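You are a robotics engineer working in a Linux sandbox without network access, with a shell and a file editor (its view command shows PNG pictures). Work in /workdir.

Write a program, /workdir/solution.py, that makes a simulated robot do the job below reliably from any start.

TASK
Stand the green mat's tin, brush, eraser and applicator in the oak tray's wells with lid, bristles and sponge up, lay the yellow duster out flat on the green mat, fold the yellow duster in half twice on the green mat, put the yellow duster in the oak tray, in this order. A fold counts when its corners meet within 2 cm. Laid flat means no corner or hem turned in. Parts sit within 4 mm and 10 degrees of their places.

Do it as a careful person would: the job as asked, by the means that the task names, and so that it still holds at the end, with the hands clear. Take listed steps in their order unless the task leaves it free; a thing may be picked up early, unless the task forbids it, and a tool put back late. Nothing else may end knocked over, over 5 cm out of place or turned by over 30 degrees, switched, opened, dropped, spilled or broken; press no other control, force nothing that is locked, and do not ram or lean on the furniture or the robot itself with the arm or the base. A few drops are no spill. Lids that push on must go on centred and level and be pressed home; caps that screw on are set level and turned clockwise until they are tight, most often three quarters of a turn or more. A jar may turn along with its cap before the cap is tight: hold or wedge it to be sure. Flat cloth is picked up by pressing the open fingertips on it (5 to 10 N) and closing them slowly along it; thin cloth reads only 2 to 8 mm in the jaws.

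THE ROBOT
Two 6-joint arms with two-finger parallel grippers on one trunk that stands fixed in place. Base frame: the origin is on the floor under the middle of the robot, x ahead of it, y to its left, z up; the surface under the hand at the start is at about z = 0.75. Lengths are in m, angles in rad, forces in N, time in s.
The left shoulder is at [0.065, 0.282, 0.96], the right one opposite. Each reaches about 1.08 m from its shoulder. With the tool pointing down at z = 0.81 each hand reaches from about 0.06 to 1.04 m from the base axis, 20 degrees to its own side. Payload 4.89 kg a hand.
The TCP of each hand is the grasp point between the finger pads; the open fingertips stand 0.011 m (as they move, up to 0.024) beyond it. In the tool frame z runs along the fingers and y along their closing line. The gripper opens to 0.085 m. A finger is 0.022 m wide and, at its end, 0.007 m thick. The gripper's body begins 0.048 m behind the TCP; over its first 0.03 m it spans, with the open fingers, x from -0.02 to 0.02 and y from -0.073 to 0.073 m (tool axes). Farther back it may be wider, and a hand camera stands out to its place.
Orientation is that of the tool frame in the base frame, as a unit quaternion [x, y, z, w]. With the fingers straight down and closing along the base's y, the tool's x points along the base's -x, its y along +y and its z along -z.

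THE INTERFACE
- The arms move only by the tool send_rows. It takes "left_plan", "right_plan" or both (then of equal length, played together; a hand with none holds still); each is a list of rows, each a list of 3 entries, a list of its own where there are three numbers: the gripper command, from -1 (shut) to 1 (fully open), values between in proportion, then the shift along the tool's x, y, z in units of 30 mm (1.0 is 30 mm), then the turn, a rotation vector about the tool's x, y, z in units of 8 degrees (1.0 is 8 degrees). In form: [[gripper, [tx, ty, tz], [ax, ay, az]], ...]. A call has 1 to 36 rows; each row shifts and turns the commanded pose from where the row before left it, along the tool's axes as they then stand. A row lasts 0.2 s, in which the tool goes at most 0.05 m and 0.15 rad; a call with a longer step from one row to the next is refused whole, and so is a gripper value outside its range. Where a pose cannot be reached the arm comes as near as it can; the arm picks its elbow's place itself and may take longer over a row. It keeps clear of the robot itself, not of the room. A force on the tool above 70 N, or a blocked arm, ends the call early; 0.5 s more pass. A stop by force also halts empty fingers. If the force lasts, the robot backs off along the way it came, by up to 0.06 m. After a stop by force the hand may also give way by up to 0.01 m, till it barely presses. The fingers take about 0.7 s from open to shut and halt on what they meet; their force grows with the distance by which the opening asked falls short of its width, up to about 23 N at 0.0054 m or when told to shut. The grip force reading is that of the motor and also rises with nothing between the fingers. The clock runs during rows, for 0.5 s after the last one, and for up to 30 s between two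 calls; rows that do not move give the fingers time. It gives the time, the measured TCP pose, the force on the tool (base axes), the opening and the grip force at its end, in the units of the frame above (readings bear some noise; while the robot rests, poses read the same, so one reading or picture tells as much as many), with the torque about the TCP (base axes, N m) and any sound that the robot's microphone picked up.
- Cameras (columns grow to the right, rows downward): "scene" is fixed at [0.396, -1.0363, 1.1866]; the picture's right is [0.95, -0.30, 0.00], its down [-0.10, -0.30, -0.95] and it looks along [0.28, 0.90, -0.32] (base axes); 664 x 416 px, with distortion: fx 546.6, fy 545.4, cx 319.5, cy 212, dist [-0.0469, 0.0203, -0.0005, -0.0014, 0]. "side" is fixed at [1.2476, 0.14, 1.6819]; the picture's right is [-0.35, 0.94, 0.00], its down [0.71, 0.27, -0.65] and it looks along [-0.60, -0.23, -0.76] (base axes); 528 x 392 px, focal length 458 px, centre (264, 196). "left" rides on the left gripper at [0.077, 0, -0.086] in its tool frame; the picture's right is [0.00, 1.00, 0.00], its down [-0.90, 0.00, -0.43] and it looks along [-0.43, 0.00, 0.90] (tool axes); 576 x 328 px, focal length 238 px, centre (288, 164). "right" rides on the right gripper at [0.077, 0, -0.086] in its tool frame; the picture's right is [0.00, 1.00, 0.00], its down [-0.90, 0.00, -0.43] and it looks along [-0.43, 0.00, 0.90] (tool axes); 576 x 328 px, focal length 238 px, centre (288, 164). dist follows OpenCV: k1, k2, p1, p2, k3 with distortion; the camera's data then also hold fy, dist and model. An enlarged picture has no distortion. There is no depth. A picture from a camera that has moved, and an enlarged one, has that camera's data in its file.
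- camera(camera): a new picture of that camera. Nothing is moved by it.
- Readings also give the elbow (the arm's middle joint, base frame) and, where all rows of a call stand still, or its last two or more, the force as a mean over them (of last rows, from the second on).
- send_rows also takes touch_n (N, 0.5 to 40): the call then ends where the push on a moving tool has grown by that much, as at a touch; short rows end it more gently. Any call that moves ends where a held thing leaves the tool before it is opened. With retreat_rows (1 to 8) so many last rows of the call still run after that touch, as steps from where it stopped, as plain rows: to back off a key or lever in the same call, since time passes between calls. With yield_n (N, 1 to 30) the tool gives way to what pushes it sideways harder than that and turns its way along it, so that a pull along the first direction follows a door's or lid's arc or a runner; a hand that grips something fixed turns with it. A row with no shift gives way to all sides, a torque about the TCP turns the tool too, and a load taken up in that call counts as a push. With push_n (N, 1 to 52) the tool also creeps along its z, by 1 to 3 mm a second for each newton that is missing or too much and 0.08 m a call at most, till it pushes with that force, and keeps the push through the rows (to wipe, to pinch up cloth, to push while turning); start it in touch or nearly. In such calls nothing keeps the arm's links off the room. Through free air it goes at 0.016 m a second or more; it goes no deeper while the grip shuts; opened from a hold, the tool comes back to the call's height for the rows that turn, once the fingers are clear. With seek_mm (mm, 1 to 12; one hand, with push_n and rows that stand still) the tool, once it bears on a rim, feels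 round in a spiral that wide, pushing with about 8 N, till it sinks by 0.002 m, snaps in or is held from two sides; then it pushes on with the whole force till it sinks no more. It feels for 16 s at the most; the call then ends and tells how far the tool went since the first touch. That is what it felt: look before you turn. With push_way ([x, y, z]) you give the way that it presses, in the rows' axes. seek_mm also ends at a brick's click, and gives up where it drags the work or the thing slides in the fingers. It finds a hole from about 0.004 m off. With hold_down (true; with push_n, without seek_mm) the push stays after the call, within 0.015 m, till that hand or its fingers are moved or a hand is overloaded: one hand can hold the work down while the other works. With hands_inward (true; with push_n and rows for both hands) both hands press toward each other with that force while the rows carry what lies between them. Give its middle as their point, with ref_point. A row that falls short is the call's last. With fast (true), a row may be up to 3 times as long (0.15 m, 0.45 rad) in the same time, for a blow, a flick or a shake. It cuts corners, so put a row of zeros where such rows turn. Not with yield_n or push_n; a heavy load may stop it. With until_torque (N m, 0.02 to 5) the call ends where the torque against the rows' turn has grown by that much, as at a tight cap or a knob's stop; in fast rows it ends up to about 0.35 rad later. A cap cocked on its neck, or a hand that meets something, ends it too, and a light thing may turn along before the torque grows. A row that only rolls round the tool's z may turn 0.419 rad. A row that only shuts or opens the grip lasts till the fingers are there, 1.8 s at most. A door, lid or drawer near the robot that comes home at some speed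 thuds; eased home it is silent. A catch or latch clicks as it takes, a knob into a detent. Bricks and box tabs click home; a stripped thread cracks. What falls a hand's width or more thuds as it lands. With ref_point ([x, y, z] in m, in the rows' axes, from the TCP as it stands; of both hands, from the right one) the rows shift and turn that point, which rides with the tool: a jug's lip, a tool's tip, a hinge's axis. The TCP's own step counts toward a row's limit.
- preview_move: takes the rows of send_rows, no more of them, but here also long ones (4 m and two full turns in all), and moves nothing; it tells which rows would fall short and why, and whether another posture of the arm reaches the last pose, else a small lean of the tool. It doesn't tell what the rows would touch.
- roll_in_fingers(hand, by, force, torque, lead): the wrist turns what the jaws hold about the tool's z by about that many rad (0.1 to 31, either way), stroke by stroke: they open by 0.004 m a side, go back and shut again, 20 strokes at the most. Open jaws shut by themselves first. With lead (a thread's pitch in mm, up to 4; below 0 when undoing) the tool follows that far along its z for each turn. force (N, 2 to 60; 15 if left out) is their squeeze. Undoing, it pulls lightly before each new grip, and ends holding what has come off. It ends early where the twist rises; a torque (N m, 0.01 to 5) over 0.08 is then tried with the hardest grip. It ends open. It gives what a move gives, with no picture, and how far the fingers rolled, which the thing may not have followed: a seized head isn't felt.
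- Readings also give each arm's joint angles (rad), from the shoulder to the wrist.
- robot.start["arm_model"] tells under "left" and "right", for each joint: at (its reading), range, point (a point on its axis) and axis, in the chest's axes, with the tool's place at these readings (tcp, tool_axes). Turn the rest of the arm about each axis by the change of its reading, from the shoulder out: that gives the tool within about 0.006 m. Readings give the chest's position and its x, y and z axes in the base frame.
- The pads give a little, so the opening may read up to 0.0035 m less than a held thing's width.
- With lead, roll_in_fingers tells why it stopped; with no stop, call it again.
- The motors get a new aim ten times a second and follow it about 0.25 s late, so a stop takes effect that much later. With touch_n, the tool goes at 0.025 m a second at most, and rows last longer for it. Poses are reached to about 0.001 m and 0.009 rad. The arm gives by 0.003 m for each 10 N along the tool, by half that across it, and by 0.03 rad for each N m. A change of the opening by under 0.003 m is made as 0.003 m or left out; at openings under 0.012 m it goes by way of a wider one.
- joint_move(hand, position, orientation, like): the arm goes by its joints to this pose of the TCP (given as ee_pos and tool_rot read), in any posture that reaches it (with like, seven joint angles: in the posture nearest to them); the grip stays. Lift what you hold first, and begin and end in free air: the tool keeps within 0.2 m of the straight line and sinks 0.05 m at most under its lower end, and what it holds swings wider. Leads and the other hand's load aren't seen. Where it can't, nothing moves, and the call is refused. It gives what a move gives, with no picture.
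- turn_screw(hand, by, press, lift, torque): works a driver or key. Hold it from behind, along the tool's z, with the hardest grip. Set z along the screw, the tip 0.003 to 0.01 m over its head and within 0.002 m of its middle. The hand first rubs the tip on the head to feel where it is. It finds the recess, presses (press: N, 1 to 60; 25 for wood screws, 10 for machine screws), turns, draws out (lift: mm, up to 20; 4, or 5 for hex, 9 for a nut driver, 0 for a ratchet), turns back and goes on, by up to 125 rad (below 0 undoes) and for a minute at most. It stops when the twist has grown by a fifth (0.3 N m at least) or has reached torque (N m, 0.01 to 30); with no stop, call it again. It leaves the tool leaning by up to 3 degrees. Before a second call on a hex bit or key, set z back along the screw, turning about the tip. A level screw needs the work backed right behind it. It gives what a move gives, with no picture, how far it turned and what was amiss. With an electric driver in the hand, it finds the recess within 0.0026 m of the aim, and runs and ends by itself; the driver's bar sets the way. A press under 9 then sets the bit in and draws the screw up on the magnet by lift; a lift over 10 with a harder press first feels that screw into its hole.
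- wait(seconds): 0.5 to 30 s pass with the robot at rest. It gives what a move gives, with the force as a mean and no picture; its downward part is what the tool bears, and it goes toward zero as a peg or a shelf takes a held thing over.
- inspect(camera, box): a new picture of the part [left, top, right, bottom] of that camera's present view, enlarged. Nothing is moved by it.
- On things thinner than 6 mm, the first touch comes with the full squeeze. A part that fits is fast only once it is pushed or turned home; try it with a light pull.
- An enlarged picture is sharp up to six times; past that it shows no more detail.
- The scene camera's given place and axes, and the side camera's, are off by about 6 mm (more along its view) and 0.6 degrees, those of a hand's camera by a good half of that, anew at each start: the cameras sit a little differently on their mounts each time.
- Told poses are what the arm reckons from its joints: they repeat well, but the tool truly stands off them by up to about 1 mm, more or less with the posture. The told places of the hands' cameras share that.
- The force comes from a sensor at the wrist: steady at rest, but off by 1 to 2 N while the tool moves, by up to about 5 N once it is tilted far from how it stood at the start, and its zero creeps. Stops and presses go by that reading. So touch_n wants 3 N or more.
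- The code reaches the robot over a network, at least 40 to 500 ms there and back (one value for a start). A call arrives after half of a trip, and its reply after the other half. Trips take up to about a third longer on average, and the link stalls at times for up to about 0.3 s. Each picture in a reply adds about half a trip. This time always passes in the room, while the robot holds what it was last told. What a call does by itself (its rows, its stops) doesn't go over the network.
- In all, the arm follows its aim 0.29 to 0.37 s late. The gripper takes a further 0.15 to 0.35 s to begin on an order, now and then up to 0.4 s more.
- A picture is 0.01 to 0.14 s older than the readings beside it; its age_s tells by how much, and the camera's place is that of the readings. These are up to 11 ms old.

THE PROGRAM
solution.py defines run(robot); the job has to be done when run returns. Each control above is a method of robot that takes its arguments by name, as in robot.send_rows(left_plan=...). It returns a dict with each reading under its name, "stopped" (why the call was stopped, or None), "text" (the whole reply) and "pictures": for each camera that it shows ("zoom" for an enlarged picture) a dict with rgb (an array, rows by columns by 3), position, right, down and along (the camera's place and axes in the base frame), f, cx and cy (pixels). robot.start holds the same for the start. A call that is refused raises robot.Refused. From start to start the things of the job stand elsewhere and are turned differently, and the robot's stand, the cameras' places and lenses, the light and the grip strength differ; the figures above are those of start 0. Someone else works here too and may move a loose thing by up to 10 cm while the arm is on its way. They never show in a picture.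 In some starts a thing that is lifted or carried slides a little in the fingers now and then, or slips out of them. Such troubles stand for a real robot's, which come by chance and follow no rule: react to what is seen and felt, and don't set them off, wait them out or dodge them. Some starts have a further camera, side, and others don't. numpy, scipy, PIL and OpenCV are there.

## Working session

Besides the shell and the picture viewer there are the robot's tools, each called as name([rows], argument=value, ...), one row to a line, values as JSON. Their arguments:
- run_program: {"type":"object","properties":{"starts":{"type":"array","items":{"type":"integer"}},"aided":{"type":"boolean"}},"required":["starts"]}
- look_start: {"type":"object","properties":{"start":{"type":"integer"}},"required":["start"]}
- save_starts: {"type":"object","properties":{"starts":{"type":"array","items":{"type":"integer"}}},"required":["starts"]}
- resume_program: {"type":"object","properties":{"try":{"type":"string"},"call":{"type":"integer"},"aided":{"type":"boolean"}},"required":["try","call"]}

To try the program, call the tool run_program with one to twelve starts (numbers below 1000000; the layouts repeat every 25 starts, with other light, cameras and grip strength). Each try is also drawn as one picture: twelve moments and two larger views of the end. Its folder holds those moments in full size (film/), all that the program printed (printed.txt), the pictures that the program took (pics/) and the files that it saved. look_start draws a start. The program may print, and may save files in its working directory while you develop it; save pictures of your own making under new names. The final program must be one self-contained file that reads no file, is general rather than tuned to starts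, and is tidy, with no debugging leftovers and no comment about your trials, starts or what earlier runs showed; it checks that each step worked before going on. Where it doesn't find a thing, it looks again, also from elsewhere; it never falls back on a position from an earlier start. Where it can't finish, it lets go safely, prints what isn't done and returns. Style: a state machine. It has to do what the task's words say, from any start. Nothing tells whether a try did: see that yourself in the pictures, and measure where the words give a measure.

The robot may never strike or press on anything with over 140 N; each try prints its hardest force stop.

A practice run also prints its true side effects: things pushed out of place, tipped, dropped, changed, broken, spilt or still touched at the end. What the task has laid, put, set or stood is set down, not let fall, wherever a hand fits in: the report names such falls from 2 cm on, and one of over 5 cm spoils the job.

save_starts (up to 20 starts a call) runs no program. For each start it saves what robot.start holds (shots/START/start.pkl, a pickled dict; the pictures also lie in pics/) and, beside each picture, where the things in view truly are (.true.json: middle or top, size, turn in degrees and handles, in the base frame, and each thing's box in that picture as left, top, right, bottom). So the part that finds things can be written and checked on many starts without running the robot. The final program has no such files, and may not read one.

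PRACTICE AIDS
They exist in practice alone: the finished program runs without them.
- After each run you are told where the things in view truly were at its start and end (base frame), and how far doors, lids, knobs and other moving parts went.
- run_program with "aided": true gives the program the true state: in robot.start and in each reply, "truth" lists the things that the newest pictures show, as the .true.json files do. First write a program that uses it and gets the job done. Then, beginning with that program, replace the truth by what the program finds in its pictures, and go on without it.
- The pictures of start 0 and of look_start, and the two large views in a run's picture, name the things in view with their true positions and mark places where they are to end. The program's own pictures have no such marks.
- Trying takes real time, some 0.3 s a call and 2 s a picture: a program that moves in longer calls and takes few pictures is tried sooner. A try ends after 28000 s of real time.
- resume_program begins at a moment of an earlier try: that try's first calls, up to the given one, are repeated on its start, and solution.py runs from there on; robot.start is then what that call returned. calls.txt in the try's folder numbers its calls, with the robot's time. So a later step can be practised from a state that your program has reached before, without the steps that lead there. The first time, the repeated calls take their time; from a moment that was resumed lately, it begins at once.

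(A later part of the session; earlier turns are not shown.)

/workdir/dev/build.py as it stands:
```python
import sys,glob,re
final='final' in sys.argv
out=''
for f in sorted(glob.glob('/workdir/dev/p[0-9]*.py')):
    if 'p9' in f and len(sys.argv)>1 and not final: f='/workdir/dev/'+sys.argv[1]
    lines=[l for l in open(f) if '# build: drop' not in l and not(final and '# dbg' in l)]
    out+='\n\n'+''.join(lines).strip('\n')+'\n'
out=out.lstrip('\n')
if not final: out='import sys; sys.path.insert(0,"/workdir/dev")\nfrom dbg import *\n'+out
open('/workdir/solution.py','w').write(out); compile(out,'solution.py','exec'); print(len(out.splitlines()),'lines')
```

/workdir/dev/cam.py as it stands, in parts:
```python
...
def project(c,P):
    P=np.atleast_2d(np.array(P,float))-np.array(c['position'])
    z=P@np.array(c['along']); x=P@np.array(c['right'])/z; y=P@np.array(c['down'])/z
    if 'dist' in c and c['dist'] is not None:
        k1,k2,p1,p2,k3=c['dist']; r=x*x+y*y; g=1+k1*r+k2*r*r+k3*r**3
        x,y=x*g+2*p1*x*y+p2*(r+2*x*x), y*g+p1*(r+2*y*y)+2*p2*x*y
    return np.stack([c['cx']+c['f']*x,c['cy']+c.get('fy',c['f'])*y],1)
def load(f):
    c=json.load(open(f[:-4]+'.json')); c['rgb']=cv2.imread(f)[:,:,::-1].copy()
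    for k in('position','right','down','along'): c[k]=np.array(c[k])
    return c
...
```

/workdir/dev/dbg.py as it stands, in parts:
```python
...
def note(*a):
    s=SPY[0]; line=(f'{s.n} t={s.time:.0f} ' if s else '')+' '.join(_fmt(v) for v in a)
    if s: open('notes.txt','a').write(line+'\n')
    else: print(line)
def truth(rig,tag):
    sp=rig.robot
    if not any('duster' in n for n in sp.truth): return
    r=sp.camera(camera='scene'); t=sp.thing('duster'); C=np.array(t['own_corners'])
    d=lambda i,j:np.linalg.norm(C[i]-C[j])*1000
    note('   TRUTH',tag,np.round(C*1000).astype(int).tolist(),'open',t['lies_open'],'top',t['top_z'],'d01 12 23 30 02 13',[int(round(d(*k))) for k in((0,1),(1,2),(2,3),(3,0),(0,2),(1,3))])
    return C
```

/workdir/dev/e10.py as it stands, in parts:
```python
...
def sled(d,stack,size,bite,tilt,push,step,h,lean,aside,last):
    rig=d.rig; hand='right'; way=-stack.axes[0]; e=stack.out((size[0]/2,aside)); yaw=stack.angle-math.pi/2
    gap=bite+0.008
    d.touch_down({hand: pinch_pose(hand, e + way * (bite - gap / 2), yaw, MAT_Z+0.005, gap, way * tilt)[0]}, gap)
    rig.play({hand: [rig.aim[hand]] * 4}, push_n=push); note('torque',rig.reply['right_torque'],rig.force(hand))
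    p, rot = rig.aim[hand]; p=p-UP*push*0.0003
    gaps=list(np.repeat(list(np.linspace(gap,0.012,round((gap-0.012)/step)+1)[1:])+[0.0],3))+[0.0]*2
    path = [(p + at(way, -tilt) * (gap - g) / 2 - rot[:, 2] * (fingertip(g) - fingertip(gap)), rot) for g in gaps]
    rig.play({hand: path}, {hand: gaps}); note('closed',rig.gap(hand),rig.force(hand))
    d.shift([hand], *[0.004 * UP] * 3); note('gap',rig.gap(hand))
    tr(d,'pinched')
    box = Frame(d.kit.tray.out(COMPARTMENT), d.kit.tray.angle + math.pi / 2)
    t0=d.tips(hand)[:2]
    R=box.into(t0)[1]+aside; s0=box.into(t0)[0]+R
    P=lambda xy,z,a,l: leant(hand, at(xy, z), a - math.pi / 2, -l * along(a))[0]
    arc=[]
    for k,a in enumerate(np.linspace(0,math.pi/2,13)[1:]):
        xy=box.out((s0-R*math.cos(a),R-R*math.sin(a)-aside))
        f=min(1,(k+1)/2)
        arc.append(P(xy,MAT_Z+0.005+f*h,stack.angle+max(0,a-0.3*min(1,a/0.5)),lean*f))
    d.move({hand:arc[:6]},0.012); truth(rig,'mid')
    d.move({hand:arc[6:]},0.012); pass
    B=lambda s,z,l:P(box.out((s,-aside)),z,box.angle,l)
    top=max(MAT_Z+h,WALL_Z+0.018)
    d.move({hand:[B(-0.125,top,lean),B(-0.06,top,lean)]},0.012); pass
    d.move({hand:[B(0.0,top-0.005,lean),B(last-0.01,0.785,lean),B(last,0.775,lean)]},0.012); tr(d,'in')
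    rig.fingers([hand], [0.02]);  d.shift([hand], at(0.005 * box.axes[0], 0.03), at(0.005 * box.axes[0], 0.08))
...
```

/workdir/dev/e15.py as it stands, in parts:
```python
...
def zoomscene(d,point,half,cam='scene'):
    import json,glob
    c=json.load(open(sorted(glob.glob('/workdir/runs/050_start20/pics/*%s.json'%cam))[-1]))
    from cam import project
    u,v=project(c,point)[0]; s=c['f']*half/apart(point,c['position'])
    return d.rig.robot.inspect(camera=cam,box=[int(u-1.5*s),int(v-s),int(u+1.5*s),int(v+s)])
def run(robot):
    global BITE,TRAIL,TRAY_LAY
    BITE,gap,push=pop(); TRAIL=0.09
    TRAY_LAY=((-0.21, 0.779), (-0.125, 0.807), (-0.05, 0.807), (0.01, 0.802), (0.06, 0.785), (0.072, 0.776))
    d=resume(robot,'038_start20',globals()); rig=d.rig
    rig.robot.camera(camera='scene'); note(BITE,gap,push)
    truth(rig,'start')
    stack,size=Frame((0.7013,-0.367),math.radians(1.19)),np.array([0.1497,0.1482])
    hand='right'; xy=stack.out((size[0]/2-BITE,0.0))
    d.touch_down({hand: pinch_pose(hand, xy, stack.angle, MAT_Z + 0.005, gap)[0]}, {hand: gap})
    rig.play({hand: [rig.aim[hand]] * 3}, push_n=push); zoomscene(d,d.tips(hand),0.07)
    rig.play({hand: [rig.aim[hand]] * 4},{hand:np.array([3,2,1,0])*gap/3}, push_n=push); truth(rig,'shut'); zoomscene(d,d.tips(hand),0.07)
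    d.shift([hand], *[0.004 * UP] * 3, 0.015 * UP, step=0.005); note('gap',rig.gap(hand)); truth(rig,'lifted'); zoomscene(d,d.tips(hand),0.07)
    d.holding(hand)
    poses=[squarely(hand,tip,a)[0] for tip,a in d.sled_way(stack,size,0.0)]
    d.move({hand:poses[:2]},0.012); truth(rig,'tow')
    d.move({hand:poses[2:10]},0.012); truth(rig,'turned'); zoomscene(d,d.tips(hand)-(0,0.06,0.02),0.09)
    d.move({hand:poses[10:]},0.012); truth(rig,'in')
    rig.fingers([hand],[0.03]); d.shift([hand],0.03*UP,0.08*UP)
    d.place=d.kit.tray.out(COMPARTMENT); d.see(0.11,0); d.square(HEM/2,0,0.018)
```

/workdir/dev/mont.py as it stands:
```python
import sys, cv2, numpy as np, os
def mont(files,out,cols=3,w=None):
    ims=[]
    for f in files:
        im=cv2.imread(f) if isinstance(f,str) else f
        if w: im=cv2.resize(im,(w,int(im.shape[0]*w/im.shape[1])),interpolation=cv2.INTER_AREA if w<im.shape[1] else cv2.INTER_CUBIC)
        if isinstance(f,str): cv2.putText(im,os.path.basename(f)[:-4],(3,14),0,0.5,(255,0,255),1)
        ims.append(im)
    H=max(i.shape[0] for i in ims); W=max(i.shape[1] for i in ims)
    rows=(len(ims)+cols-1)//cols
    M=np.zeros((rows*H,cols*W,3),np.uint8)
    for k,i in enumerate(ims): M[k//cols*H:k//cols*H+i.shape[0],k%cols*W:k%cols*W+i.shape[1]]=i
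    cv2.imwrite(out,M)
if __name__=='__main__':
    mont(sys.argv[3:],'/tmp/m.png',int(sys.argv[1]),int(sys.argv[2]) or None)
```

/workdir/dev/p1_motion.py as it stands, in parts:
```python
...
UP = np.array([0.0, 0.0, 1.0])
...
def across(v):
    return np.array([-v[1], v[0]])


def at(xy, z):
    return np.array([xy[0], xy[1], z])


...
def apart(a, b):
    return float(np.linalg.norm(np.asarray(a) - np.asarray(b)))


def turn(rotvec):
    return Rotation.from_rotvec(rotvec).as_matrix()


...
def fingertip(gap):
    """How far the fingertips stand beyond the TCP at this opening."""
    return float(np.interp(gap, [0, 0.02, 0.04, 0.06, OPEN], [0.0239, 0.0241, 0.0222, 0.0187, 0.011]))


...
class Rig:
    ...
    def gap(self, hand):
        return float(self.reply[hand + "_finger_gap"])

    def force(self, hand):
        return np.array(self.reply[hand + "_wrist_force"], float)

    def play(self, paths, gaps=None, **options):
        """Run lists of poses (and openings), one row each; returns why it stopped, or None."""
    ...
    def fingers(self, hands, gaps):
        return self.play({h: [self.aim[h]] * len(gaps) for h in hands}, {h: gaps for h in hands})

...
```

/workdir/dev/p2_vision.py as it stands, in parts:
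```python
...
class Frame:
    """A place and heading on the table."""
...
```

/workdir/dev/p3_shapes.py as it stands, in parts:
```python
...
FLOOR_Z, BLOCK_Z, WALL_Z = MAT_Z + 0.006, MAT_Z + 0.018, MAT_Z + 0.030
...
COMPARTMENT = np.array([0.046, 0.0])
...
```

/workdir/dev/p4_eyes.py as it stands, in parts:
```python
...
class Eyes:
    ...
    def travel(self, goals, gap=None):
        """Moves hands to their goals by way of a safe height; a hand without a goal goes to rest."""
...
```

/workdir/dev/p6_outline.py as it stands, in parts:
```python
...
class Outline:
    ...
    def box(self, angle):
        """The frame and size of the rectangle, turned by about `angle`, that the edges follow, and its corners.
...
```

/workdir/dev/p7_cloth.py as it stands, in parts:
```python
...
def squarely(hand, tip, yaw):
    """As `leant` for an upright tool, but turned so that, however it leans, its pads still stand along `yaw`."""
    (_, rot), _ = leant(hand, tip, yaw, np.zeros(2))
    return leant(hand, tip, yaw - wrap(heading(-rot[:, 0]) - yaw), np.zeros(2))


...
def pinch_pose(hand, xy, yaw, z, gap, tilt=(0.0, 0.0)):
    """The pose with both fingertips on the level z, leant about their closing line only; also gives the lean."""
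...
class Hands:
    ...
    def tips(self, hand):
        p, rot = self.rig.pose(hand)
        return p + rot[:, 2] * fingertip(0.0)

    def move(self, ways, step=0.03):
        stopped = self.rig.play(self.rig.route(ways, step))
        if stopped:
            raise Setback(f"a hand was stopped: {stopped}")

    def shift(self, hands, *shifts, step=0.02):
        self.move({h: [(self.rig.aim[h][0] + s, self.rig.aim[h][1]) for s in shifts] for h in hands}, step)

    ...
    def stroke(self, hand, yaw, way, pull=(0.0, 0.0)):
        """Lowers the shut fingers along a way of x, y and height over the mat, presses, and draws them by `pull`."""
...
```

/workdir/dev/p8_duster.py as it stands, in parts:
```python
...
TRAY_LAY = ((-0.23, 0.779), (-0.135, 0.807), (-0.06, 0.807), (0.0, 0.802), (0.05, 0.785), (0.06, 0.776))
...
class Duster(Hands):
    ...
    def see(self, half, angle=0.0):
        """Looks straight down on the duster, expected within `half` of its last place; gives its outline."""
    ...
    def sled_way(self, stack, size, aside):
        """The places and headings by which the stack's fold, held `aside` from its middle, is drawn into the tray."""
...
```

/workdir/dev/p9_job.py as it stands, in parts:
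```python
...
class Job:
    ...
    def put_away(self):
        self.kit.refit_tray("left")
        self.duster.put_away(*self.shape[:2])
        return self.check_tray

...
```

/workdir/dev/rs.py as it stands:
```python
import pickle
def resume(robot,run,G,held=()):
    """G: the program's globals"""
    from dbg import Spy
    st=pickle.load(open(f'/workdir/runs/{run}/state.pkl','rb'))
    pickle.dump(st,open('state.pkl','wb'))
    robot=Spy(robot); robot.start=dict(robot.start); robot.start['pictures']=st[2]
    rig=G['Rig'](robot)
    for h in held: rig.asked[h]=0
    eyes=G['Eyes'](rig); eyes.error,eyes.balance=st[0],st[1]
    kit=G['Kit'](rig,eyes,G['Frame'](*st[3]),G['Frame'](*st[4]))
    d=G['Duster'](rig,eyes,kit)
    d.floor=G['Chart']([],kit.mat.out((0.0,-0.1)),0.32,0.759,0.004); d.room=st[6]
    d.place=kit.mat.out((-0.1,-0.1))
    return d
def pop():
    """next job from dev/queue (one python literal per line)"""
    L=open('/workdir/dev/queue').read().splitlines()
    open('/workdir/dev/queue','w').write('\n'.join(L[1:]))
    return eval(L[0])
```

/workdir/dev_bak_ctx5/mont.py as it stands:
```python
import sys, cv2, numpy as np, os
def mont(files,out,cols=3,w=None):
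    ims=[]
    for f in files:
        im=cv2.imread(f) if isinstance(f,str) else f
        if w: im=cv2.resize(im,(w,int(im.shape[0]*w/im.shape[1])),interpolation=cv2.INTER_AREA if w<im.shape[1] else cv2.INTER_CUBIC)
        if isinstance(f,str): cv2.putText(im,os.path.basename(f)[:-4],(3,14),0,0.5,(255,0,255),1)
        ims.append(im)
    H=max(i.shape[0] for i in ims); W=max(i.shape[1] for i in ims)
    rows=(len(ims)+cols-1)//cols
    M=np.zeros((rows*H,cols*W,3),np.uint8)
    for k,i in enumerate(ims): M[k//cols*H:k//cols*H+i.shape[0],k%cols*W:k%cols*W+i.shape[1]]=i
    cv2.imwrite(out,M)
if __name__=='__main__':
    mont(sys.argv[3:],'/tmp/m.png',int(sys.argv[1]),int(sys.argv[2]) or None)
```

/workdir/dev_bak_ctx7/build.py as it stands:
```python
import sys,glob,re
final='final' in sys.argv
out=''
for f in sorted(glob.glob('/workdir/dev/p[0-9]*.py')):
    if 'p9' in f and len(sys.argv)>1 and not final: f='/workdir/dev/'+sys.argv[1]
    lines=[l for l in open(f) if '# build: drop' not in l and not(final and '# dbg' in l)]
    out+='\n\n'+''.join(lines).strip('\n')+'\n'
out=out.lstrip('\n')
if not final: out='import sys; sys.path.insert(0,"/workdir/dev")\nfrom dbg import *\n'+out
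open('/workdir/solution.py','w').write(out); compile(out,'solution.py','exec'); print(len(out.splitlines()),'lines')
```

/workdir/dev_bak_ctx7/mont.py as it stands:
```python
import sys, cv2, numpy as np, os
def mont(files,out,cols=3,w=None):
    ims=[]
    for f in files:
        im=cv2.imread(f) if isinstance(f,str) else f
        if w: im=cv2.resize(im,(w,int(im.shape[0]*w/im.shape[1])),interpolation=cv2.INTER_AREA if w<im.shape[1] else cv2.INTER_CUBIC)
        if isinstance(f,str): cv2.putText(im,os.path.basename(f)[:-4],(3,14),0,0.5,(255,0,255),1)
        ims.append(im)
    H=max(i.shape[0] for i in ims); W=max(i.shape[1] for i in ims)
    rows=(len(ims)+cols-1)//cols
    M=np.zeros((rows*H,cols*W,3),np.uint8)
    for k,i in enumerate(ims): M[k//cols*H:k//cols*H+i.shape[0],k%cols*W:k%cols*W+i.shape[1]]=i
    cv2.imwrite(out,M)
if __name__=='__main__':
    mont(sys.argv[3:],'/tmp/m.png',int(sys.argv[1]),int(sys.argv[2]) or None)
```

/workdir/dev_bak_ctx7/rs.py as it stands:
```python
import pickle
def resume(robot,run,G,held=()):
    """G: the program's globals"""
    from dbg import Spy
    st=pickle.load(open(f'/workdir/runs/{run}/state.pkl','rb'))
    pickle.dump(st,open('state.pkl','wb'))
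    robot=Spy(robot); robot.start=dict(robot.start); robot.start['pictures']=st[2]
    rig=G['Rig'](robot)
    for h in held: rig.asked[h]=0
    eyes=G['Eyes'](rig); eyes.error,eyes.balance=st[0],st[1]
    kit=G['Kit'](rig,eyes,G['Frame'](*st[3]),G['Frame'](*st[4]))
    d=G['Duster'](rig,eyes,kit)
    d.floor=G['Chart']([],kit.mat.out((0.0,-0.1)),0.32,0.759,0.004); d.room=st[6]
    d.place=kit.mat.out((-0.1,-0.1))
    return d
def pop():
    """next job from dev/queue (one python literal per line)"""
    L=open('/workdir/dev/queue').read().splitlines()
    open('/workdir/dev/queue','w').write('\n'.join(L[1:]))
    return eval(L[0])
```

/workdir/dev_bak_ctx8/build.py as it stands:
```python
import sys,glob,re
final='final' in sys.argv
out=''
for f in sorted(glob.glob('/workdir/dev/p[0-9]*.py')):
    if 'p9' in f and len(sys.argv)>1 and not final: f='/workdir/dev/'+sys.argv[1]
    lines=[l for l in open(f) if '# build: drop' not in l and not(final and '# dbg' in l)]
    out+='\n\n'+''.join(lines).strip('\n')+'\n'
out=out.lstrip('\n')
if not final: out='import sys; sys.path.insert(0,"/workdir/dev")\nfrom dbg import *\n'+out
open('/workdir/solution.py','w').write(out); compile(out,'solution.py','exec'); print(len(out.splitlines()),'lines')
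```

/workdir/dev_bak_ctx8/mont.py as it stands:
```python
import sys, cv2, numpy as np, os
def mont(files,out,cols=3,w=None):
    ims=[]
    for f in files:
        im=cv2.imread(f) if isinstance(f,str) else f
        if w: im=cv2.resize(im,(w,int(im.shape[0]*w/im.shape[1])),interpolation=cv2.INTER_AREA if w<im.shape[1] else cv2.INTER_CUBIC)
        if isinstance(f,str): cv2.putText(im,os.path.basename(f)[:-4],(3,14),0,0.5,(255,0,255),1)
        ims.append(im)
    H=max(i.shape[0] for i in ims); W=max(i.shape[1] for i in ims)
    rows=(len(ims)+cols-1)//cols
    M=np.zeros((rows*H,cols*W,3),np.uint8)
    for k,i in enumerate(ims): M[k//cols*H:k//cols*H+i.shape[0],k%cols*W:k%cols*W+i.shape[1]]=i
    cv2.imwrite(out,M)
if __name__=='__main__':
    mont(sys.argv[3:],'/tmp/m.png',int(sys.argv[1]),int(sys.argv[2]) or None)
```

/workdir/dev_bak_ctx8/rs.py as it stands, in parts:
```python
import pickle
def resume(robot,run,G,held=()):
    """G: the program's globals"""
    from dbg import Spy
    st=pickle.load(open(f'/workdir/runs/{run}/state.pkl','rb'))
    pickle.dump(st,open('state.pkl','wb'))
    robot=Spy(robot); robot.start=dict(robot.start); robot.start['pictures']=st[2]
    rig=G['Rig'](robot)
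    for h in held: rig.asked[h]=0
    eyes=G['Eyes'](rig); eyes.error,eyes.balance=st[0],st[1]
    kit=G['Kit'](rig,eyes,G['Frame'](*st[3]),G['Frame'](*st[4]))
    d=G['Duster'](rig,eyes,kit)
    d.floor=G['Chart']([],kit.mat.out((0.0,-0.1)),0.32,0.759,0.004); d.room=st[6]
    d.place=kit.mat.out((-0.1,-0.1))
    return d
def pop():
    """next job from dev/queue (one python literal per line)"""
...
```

View /tmp/m.png

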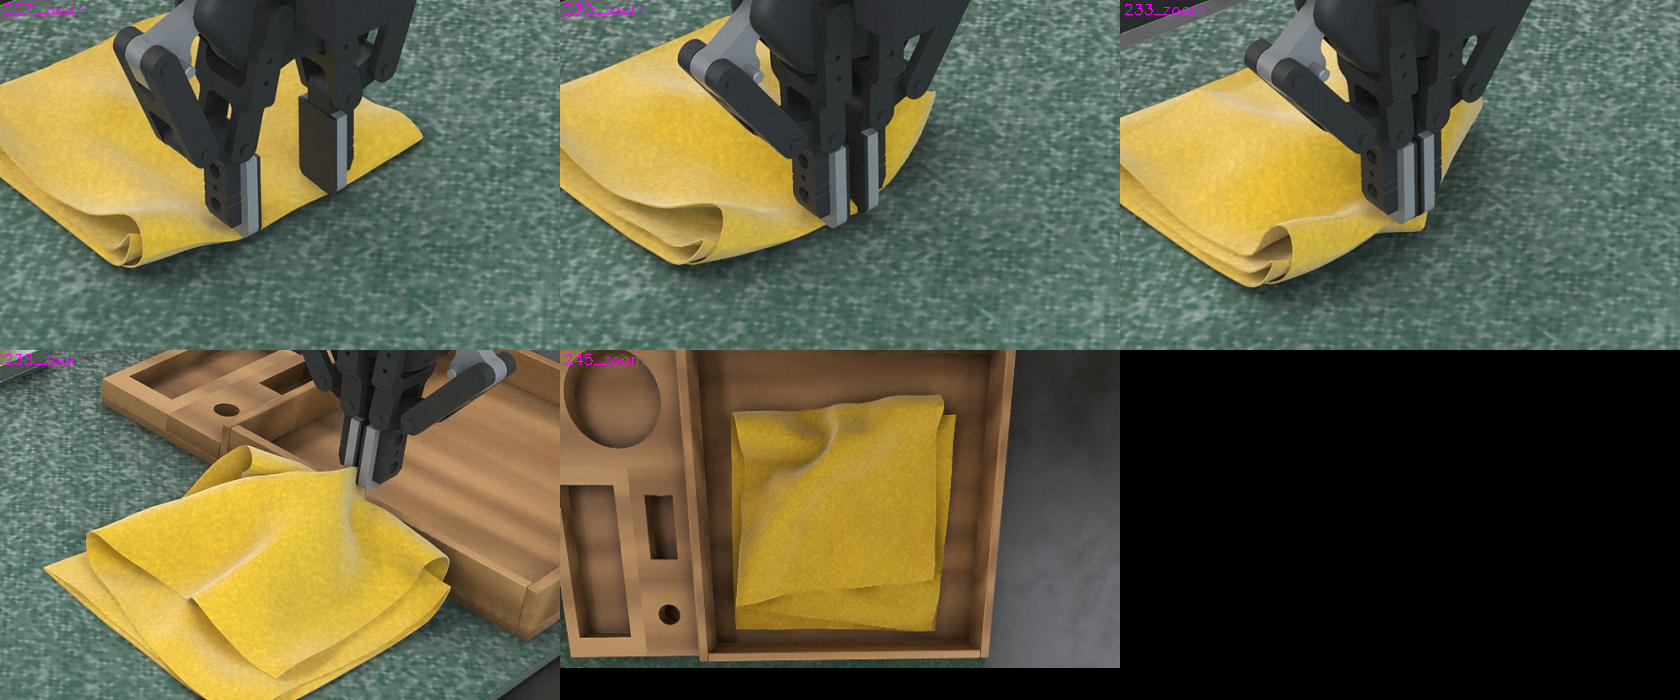

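```bash
cd /workdir/dev
cat > e16.py <<'E'
from rs import resume,pop
def run(robot):
    global BITE
    BITE,rises=pop()
    d=resume(robot,'038_start20',globals()); rig=d.rig
    rig.robot.camera(camera='scene'); note(BITE,rises)
    d.put_away(Frame((0.7013,-0.367),math.radians(1.19)),np.array([0.1497,0.1482]))
    d.see(0.11,0); fr,size,corners=d.outline.box(0.0); note('out',fr.centre,fr.angle,size); truth(rig,'tray')
    hand='right'
    xy=fr.out((size[0]/2-0.04,-size[1]/2+0.07))
    P=lambda xy,h:pinch_pose(hand,xy,0.0,FLOOR_Z+h,0.0)[0]
    d.eyes.travel({hand:P(xy,0.05)},0.0); d.move({hand:[P(xy,0.02)]*3},0.006); rig.play({hand:[rig.aim[hand]]*4}); f0=rig.force(hand)
    for h in (0.009,0.008,0.007,0.006,0.005,0.004):
        rig.play({hand:[P(xy,h)]*3}); rig.play({hand:[P(xy,h)]*3}); note(h,d.tips(hand)*1000,rig.force(hand)-f0)
    truth(rig,'pressed')
    for h in rises:
        d.move({hand:[P(xy,0.025),P(xy,h),P(xy,h),P(xy,h)]},0.008); z=d.tips(hand)[2]
        d.move({hand:[P(xy+(0,-0.012),h)]*3},0.003); note(h,z*1000,d.tips(hand)*1000,rig.force(hand)-f0)
        d.shift([hand],0.02*UP); truth(rig,'stroke')
    d.shift([hand],0.04*UP)
    d.see(0.11,0); truth(rig,'end')
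E
echo "(0.042,(0.011,0.009,0.008,0.007,0.006))" > queue; python3 build.py e16.py
```

```text
1582 lines
```

resume_program(try="055_start20", call=182, aided=true)

```text
start 20: the program ran to its end; ended at 474 s after 60 calls; force stops 0; side effects: none; picture: runs/076_start20/film.png
truly, at the start (base frame, m): red dubbin tin middle [0.654, 0.109, 0.773], turned -142.0 degrees; goat-hair buffing brush middle [0.611, -0.043, 0.779], turned -93.0 degrees; sponge-tipped applicator middle [0.642, -0.142, 0.794], turned -90.0 degrees; suede eraser middle [0.589, -0.167, 0.781], turned -71.0 degrees; yellow duster middle [0.697, 0.272, 0.767], its own corners [[0.594, 0.292, 0.767], [0.609, 0.218, 0.76], [0.791, 0.275, 0.751], [0.755, 0.376, 0.759]], 28% lying open; green mat top [0.8, -0.36, 0.759], turned 180.0 degrees; oak tray top [0.908, -0.025, 0.765], turned 180.0 degrees; green mat middle [0.8, -0.24, 0.754], turned -90.0 degrees; steel applicator holder middle [0.642, -0.142, 0.766], turned -90.0 degrees; canvas white lid middle [0.9, 0.26, 0.764], turned -105.0 degrees; canvas white tin middle [0.9, 0.26, 0.758], turned -105.0 degrees; oak valet tray middle [0.862, -0.025, 0.774], turned -90.0 degrees; black polish dauber middle [0.912, 0.38, 0.764], turned 10.0 degrees; black polish lid middle [0.91, 0.16, 0.764], turned -80.0 degrees; black polish tin middle [0.91, 0.16, 0.758], turned -80.0 degrees; white-bristled dauber middle [0.913, 0.44, 0.764], turned 5.0 degrees
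truly, at the end (base frame, m): red dubbin tin middle [0.654, 0.109, 0.773], turned -142.0 degrees; goat-hair buffing brush middle [0.611, -0.043, 0.779], turned -93.0 degrees; sponge-tipped applicator middle [0.642, -0.142, 0.794], turned -90.0 degrees; suede eraser middle [0.584, -0.152, 0.781], turned -81.0 degrees; yellow duster middle [0.913, -0.02, 0.769], its own corners [[0.98, -0.094, 0.772], [0.985, -0.094, 0.767], [0.985, -0.092, 0.766], [0.983, -0.059, 0.772]], 27% lying open; green mat top [0.8, -0.36, 0.759], turned 180.0 degrees; oak tray top [0.908, -0.025, 0.765], turned 180.0 degrees; oak valet tray middle [0.862, -0.025, 0.774], turned -90.0 degrees; green mat middle [0.8, -0.24, 0.754], turned -90.0 degrees; black polish lid middle [0.91, 0.16, 0.764], turned -80.0 degrees; steel applicator holder middle [0.642, -0.142, 0.766], turned -90.0 degrees; brown polish lid middle [1.0, 0.22, 0.764], turned -60.0 degrees; brown polish tin middle [1.0, 0.22, 0.758], turned -60.0 degrees; canvas white lid middle [0.9, 0.26, 0.764], turned -105.0 degrees; canvas white tin middle [0.9, 0.26, 0.758], turned -105.0 degrees; neutral wax lid middle [1.01, 0.31, 0.764], turned -90.0 degrees
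```

```bash
cd /workdir; cut -c1-100 runs/076_start20/notes.txt | tail -22; python3 dev/mont.py 2 560 $(ls runs/076_start20/pics/*zoom.png | tail -2)
```

```text
9 t=389    TRUTH pinched [[624 -438 762] [628 -442 761] [633 -442 759] [641 -437 767]] open 0.23 top
12 t=402    TRUTH in [[980 -93 772] [985 -94 767] [986 -92 766] [982 -59 772]] open 0.25 top 0.809 d
17 t=410 out [0.9101 -0.0189] 0.05555 [0.1491 0.1568]
18 t=410    TRUTH tray [[980 -94 772] [985 -94 767] [985 -92 766] [983 -59 772]] open 0.27 top 0.797
24 t=422 0.009 [952.4 -25.76 776.6] [0.8 -0.1 -0.6]
26 t=425 0.008 [952.4 -25.56 775.8] [0.2 -0.5 -0.3]
28 t=428 0.007 [952.5 -25.56 774.7] [0 -0.4 0.4]
30 t=431 0.006 [952.6 -25.76 773.7] [-0.1 -0.4 0]
32 t=434 0.005 [952.3 -25.76 772.7] [0.1 -0.2 -1]
34 t=437 0.004 [953.1 -25.16 772.0] [-0.2 -0.3 -0.7]
35 t=437    TRUTH pressed [[980 -94 772] [985 -94 767] [985 -92 766] [983 -59 772]] open 0.27 top 0.
37 t=442 0.011 778.8 [952.9 -37.4 778.0] [0.5 0.3 -0.3]
39 t=443    TRUTH stroke [[980 -94 772] [985 -94 767] [985 -92 766] [983 -59 772]] open 0.27 top 0.7
41 t=448 0.009 777.2 [952.8 -36.95 776.3] [0.5 -0.1 -0.8]
43 t=449    TRUTH stroke [[980 -94 772] [985 -94 767] [985 -92 766] [983 -59 772]] open 0.27 top 0.7
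45 t=454 0.008 775.8 [952.9 -37.16 775.0] [0 -0.1 -0.8]
47 t=455    TRUTH stroke [[980 -94 772] [985 -94 767] [985 -92 766] [983 -59 772]] open 0.27 top 0.7
49 t=460 0.007 774.0 [953.2 -37.41 773.3] [0.1 -0.4 -0.7]
51 t=461    TRUTH stroke [[980 -94 772] [985 -94 767] [985 -92 766] [983 -59 772]] open 0.27 top 0.7
53 t=466 0.006 772.8 [952.8 -37.41 772.6] [0.6 -0.6 -1]
55 t=467    TRUTH stroke [[980 -94 772] [985 -94 767] [985 -92 766] [983 -59 772]] open 0.27 top 0.7
60 t=473    TRUTH end [[980 -94 772] [985 -94 767] [985 -92 766] [983 -59 772]] open 0.27 top 0.797 
```

```bash
cd /workdir/dev; grep -n "" ../runs/076_start20/calls.txt | sed -n '198,204p' | cut -c1-120; wc -l ../runs/076_start20/calls.txt; head -3 ../runs/076_start20/calls.txt | cut -c1-150; tail -3 ../runs/076_start20/calls.txt | cut -c1-150
```

```text
198:198 410.1 s send_rows
199:199 410.3 s inspect
200:200 410.6 s camera
201:201 411.7 s send_rows
202:202 415.6 s send_rows
203:203 418.0 s send_rows
204:204 419.6 s send_rows
242 ../runs/076_start20/calls.txt
1 1.7 s send_rows
2 3.9 s send_rows
3 4.1 s camera
240 473.1 s send_rows
241 473.3 s inspect
242 473.6 s camera
```

```bash
cd /workdir/dev; cat > e16.py <<'E'
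from rs import resume,pop
def run(robot):
    xy,rises,length=pop()
    d=resume(robot,'038_start20',globals()); rig=d.rig
    rig.robot.camera(camera='scene'); truth(rig,'tray')
    hand='right'; xy=np.array(xy)
    P=lambda xy,h:pinch_pose(hand,xy,0.0,FLOOR_Z+h,0.0)[0]
    d.eyes.travel({hand:P(xy,0.05)},0.0)
    for h in rises:
        d.move({hand:[P(xy,0.025),P(xy,h),P(xy,h),P(xy,h)]},0.008); z=d.tips(hand)[2]
        d.move({hand:[P(xy+(0,-length),h)]*3},0.003); note(h,z*1000,d.tips(hand)*1000,rig.force(hand))
        d.shift([hand],0.02*UP); truth(rig,'stroke')
    d.shift([hand],0.04*UP)
    d.place=d.kit.tray.out(COMPARTMENT); d.see(0.11,0); truth(rig,'end')
E
echo "((0.952,-0.025),(0.008,0.006,0.005,0.004,0.003,0.002),0.012)" > queue; python3 build.py e16.py
```

```text
1575 lines
```

resume_program(try="076_start20", call=200, aided=true)

```text
start 20: the program ran to its end; ended at 459 s after 33 calls; force stops 0; side effects: none; picture: runs/077_start20/film.png
truly, at the start (base frame, m): red dubbin tin middle [0.654, 0.109, 0.773], turned -142.0 degrees; goat-hair buffing brush middle [0.611, -0.043, 0.779], turned -93.0 degrees; sponge-tipped applicator middle [0.642, -0.142, 0.794], turned -90.0 degrees; suede eraser middle [0.589, -0.167, 0.781], turned -71.0 degrees; yellow duster middle [0.697, 0.272, 0.767], its own corners [[0.594, 0.292, 0.767], [0.609, 0.218, 0.76], [0.791, 0.275, 0.751], [0.755, 0.376, 0.759]], 28% lying open; green mat top [0.8, -0.36, 0.759], turned 180.0 degrees; oak tray top [0.908, -0.025, 0.765], turned 180.0 degrees; green mat middle [0.8, -0.24, 0.754], turned -90.0 degrees; steel applicator holder middle [0.642, -0.142, 0.766], turned -90.0 degrees; canvas white lid middle [0.9, 0.26, 0.764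], turned -105.0 degrees; canvas white tin middle [0.9, 0.26, 0.758], turned -105.0 degrees; oak valet tray middle [0.862, -0.025, 0.774], turned -90.0 degrees; black polish dauber middle [0.912, 0.38, 0.764], turned 10.0 degrees; black polish lid middle [0.91, 0.16, 0.764], turned -80.0 degrees; black polish tin middle [0.91, 0.16, 0.758], turned -80.0 degrees; white-bristled dauber middle [0.913, 0.44, 0.764], turned 5.0 degrees
truly, at the end (base frame, m): red dubbin tin middle [0.654, 0.109, 0.773], turned -142.0 degrees; goat-hair buffing brush middle [0.611, -0.043, 0.779], turned -93.0 degrees; sponge-tipped applicator middle [0.642, -0.142, 0.794], turned -90.0 degrees; suede eraser middle [0.584, -0.152, 0.781], turned -81.0 degrees; yellow duster middle [0.913, -0.024, 0.769], its own corners [[0.977, -0.099, 0.771], [0.982, -0.099, 0.767], [0.983, -0.097, 0.766], [0.983, -0.072, 0.773]], 26% lying open; green mat top [0.8, -0.36, 0.759], turned 180.0 degrees; oak tray top [0.908, -0.025, 0.765], turned 180.0 degrees; oak valet tray middle [0.862, -0.025, 0.774], turned -90.0 degrees; green mat middle [0.8, -0.24, 0.754], turned -90.0 degrees; black polish lid middle [0.91, 0.16, 0.764], turned -80.0 degrees; steel applicator holder middle [0.642, -0.142, 0.766], turned -90.0 degrees; brown polish lid middle [1.0, 0.22, 0.764], turned -60.0 degrees; brown polish tin middle [1.0, 0.22, 0.758], turned -60.0 degrees; canvas white lid middle [0.9, 0.26, 0.764], turned -105.0 degrees; canvas white tin middle [0.9, 0.26, 0.758], turned -105.0 degrees
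```

```bash
cd /workdir; cut -c1-100 runs/077_start20/notes.txt | tail -22
```

```text
2 t=411    TRUTH tray [[980 -94 772] [985 -94 767] [985 -92 766] [983 -59 772]] open 0.27 top 0.797 
6 t=421 0.008 777.4 [960.8 -36.67 776.8] [0.2 0.3 0]
8 t=422    TRUTH stroke [[980 -94 772] [985 -94 767] [985 -92 766] [983 -59 772]] open 0.27 top 0.79
10 t=427 0.006 775.4 [960.6 -36.52 774.6] [-0.9 -0.5 0.5]
12 t=428    TRUTH stroke [[980 -94 772] [985 -94 767] [985 -92 766] [983 -59 772]] open 0.27 top 0.7
14 t=433 0.005 774.7 [960.3 -36.72 774.1] [0 -0.1 0.2]
16 t=434    TRUTH stroke [[980 -94 772] [985 -94 767] [985 -92 766] [983 -59 772]] open 0.27 top 0.7
18 t=439 0.004 773.3 [960.4 -36.82 772.3] [-0.2 0 0]
20 t=440    TRUTH stroke [[980 -94 772] [985 -94 767] [985 -92 766] [983 -59 772]] open 0.27 top 0.7
22 t=445 0.003 771.4 [960.2 -37.12 771.5] [-0.4 0.6 0.5]
24 t=446    TRUTH stroke [[980 -94 771] [985 -94 767] [985 -92 766] [984 -60 772]] open 0.27 top 0.7
26 t=451 0.002 770.5 [960.0 -36.98 770.5] [-0.4 0.5 0.1]
28 t=452    TRUTH stroke [[977 -99 771] [982 -99 767] [983 -97 766] [983 -72 773]] open 0.26 top 0.7
33 t=459    TRUTH end [[977 -99 771] [982 -99 767] [983 -97 766] [983 -72 773]] open 0.26 top 0.789 
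```

```bash
cd /workdir/dev
cat > e17.py <<'E'
from rs import resume,pop
def zoomscene(d,point,half,cam='scene'):
    import json,glob
    c=json.load(open(sorted(glob.glob('/workdir/runs/050_start20/pics/*%s.json'%cam))[-1]))
    from cam import project
    u,v=project(c,point)[0]; s=c['f']*half/apart(point,c['position'])
    return d.rig.robot.inspect(camera=cam,box=[int(u-1.5*s),int(v-s),int(u+1.5*s),int(v+s)])
def run(robot):
    rise,back,push,tilt,final=pop()
    d=resume(robot,'038_start20',globals(),held=('right',)); rig=d.rig; hand='right'
    rig.robot.camera(camera='scene'); truth(rig,'start'); note(rise,back,push,tilt,final)
    way=np.array([0,-1.0]); p,rot=rig.aim[hand]; t=d.tips(hand)
    rot2=turn(at(across(way),0)*tilt)@rot     # tips toward the tail: front finger lower
    P=lambda tip:(tip-rot2[:,2]*fingertip(0),rot2)
    d.move({hand:[P(t+(0,0,rise)),P(at(t[:2]+way*back,0.777)),P(at(t[:2]+way*back,0.772))]},0.006); truth(rig,'back')
    rig.play({hand:[rig.aim[hand]]*4},push_n=push); truth(rig,'pressed'); note(d.tips(hand)*1000,rig.reply['right_torque'])
    g0=0.0
    for g in final:
        p,rot=rig.aim[hand]
        gaps=list(np.repeat(np.linspace(g0,g,4)[1:],3))
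        rig.play({hand:[(p+at(way*(x-g0)/2,-0.0003*push)-rot[:,2]*(fingertip(x)-fingertip(g0)),rot) for x in gaps]},{hand:gaps}); g0=g
        rig.play({hand:[rig.aim[hand]]*3},push_n=push); note(rig.gap(hand),rig.force(hand),rig.reply['right_torque']); truth(rig,'open')
    zoomscene(d,d.tips(hand),0.07,'side') if 0 else None
    d.shift([hand],0.03*UP,0.08*UP)
    d.place=d.kit.tray.out(COMPARTMENT); d.see(0.11,0); truth(rig,'end')
E
echo "(0.012,0.016,5,0.0,(0.015,0.030,0.042))" > queue; python3 build.py e17.py
```

```text
1586 lines
```

resume_program(try="076_start20", call=194, aided=true)

```text
start 20: the program ran to its end; ended at 427 s after 20 calls; force stops 0; side effects: none; picture: runs/078_start20/film.png
truly, at the start (base frame, m): red dubbin tin middle [0.654, 0.109, 0.773], turned -142.0 degrees; goat-hair buffing brush middle [0.611, -0.043, 0.779], turned -93.0 degrees; sponge-tipped applicator middle [0.642, -0.142, 0.794], turned -90.0 degrees; suede eraser middle [0.589, -0.167, 0.781], turned -71.0 degrees; yellow duster middle [0.697, 0.272, 0.767], its own corners [[0.594, 0.292, 0.767], [0.609, 0.218, 0.76], [0.791, 0.275, 0.751], [0.755, 0.376, 0.759]], 28% lying open; green mat top [0.8, -0.36, 0.759], turned 180.0 degrees; oak tray top [0.908, -0.025, 0.765], turned 180.0 degrees; green mat middle [0.8, -0.24, 0.754], turned -90.0 degrees; steel applicator holder middle [0.642, -0.142, 0.766], turned -90.0 degrees; canvas white lid middle [0.9, 0.26, 0.764], turned -105.0 degrees; canvas white tin middle [0.9, 0.26, 0.758], turned -105.0 degrees; oak valet tray middle [0.862, -0.025, 0.774], turned -90.0 degrees; black polish dauber middle [0.912, 0.38, 0.764], turned 10.0 degrees; black polish lid middle [0.91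, 0.16, 0.764], turned -80.0 degrees; black polish tin middle [0.91, 0.16, 0.758], turned -80.0 degrees; white-bristled dauber middle [0.913, 0.44, 0.764], turned 5.0 degrees
truly, at the end (base frame, m): red dubbin tin middle [0.654, 0.109, 0.773], turned -142.0 degrees; goat-hair buffing brush middle [0.611, -0.043, 0.779], turned -93.0 degrees; sponge-tipped applicator middle [0.642, -0.142, 0.794], turned -90.0 degrees; suede eraser middle [0.584, -0.152, 0.781], turned -81.0 degrees; yellow duster middle [0.917, -0.049, 0.769], its own corners [[0.988, -0.118, 0.77], [0.992, -0.118, 0.767], [0.992, -0.116, 0.766], [0.992, -0.085, 0.772]], 26% lying open; green mat top [0.8, -0.36, 0.759], turned 180.0 degrees; oak tray top [0.908, -0.025, 0.765], turned 180.0 degrees; oak valet tray middle [0.862, -0.025, 0.774], turned -90.0 degrees; green mat middle [0.8, -0.24, 0.754], turned -90.0 degrees; black polish lid middle [0.91, 0.16, 0.764], turned -80.0 degrees; steel applicator holder middle [0.642, -0.142, 0.766], turned -90.0 degrees; brown polish lid middle [1.0, 0.22, 0.764], turned -60.0 degrees; brown polish tin middle [1.0, 0.22, 0.758], turned -60.0 degrees; canvas white lid middle [0.9, 0.26, 0.764], turned -105.0 degrees; canvas white tin middle [0.9, 0.26, 0.758], turned -105.0 degrees; neutral wax lid middle [1.01, 0.31, 0.764], turned -90.0 degrees
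```

```bash
cd /workdir; cut -c1-100 runs/078_start20/notes.txt | tail -22; python3 dev/mont.py 1 640 $(ls runs/078_start20/pics/*zoom.png | tail -1)
```

```text
2 t=402    TRUTH start [[980 -93 772] [985 -94 767] [986 -92 766] [982 -59 772]] open 0.25 top 0.809
2 t=402 0.012 0.016 5 0 [0.015 0.03 0.042]
4 t=405    TRUTH back [[982 -102 771] [987 -102 767] [987 -100 766] [986 -68 772]] open 0.24 top 0.8
6 t=407    TRUTH pressed [[982 -102 771] [987 -102 767] [987 -100 766] [986 -68 772]] open 0.24 top 
6 t=407 [906.7 20 772.5] [0.07 0.05 0.01]
8 t=411 0.0143 [-0.6 0 4] [0.04 -0.06 -0.01]
9 t=411    TRUTH open [[986 -110 771] [991 -110 767] [991 -108 766] [990 -77 772]] open 0.25 top 0.7
11 t=416 0.0317 [0.1 0 4.1] [-0.05 0.06 0]
12 t=416    TRUTH open [[987 -113 771] [992 -113 767] [992 -111 766] [991 -80 772]] open 0.26 top 0.
14 t=420 0.0451 [0.1 1.6 4.9] [0.04 -0.04 -0.01]
15 t=420    TRUTH open [[988 -119 770] [992 -118 767] [992 -116 766] [992 -85 772]] open 0.25 top 0.
20 t=426    TRUTH end [[988 -118 770] [992 -118 767] [992 -116 766] [992 -85 772]] open 0.26 top 0.7
```

```bash
cd /workdir/dev
cat > e18.py <<'E'
from rs import resume,pop
def zoomscene(d,point,half,cam='scene'):
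    import json,glob
    c=json.load(open(sorted(glob.glob('/workdir/runs/050_start20/pics/*%s.json'%cam))[-1]))
    from cam import project
    u,v=project(c,point)[0]; s=c['f']*half/apart(point,c['position'])
    return d.rig.robot.inspect(camera=cam,box=[int(u-1.5*s),int(v-s),int(u+1.5*s),int(v+s)])
def run(robot):
    global BITE,TRAY_LAY
    BITE=0.042; stop=pop(); TRAY_LAY=((-0.23, 0.779), (-0.135, 0.807), (-0.08, 0.807),(stop,0.796))
    d=resume(robot,'038_start20',globals(),held=('right',)); rig=d.rig; hand='right'
    rig.robot.camera(camera='scene'); truth(rig,'start')
    stack,size=Frame((0.7013,-0.367),math.radians(1.19)),np.array([0.1497,0.1482])
    lane=Frame(d.kit.tray.out(COMPARTMENT),d.kit.tray.angle+math.pi/2)
    wall=at(lane.out((-0.1,0)),0.78)
    d.move({hand:[squarely(hand,tip,a-math.pi/2)[0] for tip,a in d.sled_way(stack,size,0.0)]},0.012); truth(rig,'in')
    rig.fingers([hand],[0.02]); d.shift([hand],0.03*UP,0.08*UP); C=truth(rig,'free'); zoomscene(d,wall,0.08)
    d.place=lane.out((-0.11,0)); d.see(0.11,0)
    for k in range(3):
        place=C[3,:2]+(-0.025,0.02)
        d.stroke(hand,0.0,[at(place,0.045),at(place,0.005)],np.array([0,-0.011])); C=truth(rig,'stroked')
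        if C[3,1]-C[2,1]<0.006: break
    zoomscene(d,wall,0.08); d.see(0.11,0)
    def drag(s,z,length):
        P=lambda s,z:pinch_pose(hand,lane.out((s,0)),0.0,z,0.0)[0]
        d.eyes.travel({hand:P(s,0.83)},0.0); d.move({hand:[P(s,z+0.005)]},0.008)
        rig.play({hand:[rig.aim[hand]]*4},push_n=3.5); p,rot=rig.aim[hand]; n=math.ceil(length/0.005)
        rig.play({hand:[(p+at(lane.axes[0]*length*min(1,k/n),0),rot) for k in range(1,n+2)]},push_n=3); note(d.tips(hand)*1000,rig.force(hand))
        d.shift([hand],0.04*UP); truth(rig,'dragged'); zoomscene(d,wall,0.08)
    drag(-0.102,0.789,0.011); drag(-0.102,0.789,0.011); drag(-0.062,0.765,0.105)
    d.place=d.kit.tray.out(COMPARTMENT); d.see(0.11,0); truth(rig,'end')
E
echo "-0.055" > queue; python3 build.py e18.py
```

```text
1592 lines
```

resume_program(try="076_start20", call=191, aided=true)

```text
start 20: the program ran to its end; ended at 480 s after 61 calls; force stops 0; side effects: none; picture: runs/079_start20/film.png
truly, at the start (base frame, m): red dubbin tin middle [0.654, 0.109, 0.773], turned -142.0 degrees; goat-hair buffing brush middle [0.611, -0.043, 0.779], turned -93.0 degrees; sponge-tipped applicator middle [0.642, -0.142, 0.794], turned -90.0 degrees; suede eraser middle [0.589, -0.167, 0.781], turned -71.0 degrees; yellow duster middle [0.697, 0.272, 0.767], its own corners [[0.594, 0.292, 0.767], [0.609, 0.218, 0.76], [0.791, 0.275, 0.751], [0.755, 0.376, 0.759]], 28% lying open; green mat top [0.8, -0.36, 0.759], turned 180.0 degrees; oak tray top [0.908, -0.025, 0.765], turned 180.0 degrees; green mat middle [0.8, -0.24, 0.754], turned -90.0 degrees; steel applicator holder middle [0.642, -0.142, 0.766], turned -90.0 degrees; canvas white lid middle [0.9, 0.26, 0.764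], turned -105.0 degrees; canvas white tin middle [0.9, 0.26, 0.758], turned -105.0 degrees; oak valet tray middle [0.862, -0.025, 0.774], turned -90.0 degrees; black polish dauber middle [0.912, 0.38, 0.764], turned 10.0 degrees; black polish lid middle [0.91, 0.16, 0.764], turned -80.0 degrees; black polish tin middle [0.91, 0.16, 0.758], turned -80.0 degrees; white-bristled dauber middle [0.913, 0.44, 0.764], turned 5.0 degrees
truly, at the end (base frame, m): red dubbin tin middle [0.654, 0.109, 0.773], turned -142.0 degrees; goat-hair buffing brush middle [0.611, -0.043, 0.779], turned -93.0 degrees; sponge-tipped applicator middle [0.642, -0.142, 0.794], turned -90.0 degrees; suede eraser middle [0.584, -0.152, 0.781], turned -81.0 degrees; yellow duster middle [0.91, -0.082, 0.777], its own corners [[0.973, -0.151, 0.782], [0.978, -0.148, 0.771], [0.978, -0.142, 0.766], [0.983, -0.118, 0.796]], 25% lying open; green mat top [0.8, -0.36, 0.759], turned 180.0 degrees; oak tray top [0.908, -0.025, 0.765], turned 180.0 degrees; oak valet tray middle [0.862, -0.025, 0.774], turned -90.0 degrees; green mat middle [0.8, -0.24, 0.754], turned -90.0 degrees; steel applicator holder middle [0.642, -0.142, 0.766], turned -90.0 degrees; black polish lid middle [0.91, 0.16, 0.764], turned -80.0 degrees
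```

```bash
cd /workdir; cut -c1-100 runs/079_start20/notes.txt | tail -22; python3 dev/mont.py 3 560 $(ls runs/079_start20/pics/*zoom.png | tail -8)
```

```text
2 t=390    TRUTH start [[624 -438 762] [628 -442 761] [633 -442 759] [641 -437 767]] open 0.23 top 0
5 t=400    TRUTH in [[971 -208 763] [977 -207 760] [977 -204 760] [973 -177 770]] open 0.23 top 0.82
8 t=404    TRUTH free [[971 -208 764] [977 -208 761] [977 -205 760] [974 -180 768]] open 0.24 top 0.
19 t=421    TRUTH stroked [[970 -214 763] [976 -208 761] [977 -205 760] [975 -190 765]] open 0.23 to
26 t=432    TRUTH stroked [[970 -217 762] [976 -209 760] [977 -205 760] [975 -200 765]] open 0.23 to
35 t=448 [907.2 -115.7 790.4] [-0.5 0.7 0.3]
37 t=449    TRUTH dragged [[970 -214 764] [977 -209 761] [977 -205 760] [979 -188 766]] open 0.24 to
43 t=458 [907.6 -116.3 789.9] [-0.3 0.2 2.3]
45 t=459    TRUTH dragged [[971 -206 763] [977 -206 761] [977 -204 760] [980 -179 769]] open 0.24 to
51 t=470 [910.9 -24.15 766.7] [0.3 -1 4.5]
53 t=471    TRUTH dragged [[973 -151 782] [978 -148 771] [978 -142 766] [983 -118 796]] open 0.25 to
61 t=480    TRUTH end [[973 -151 782] [978 -148 771] [978 -142 766] [983 -118 796]] open 0.25 top 0.
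```

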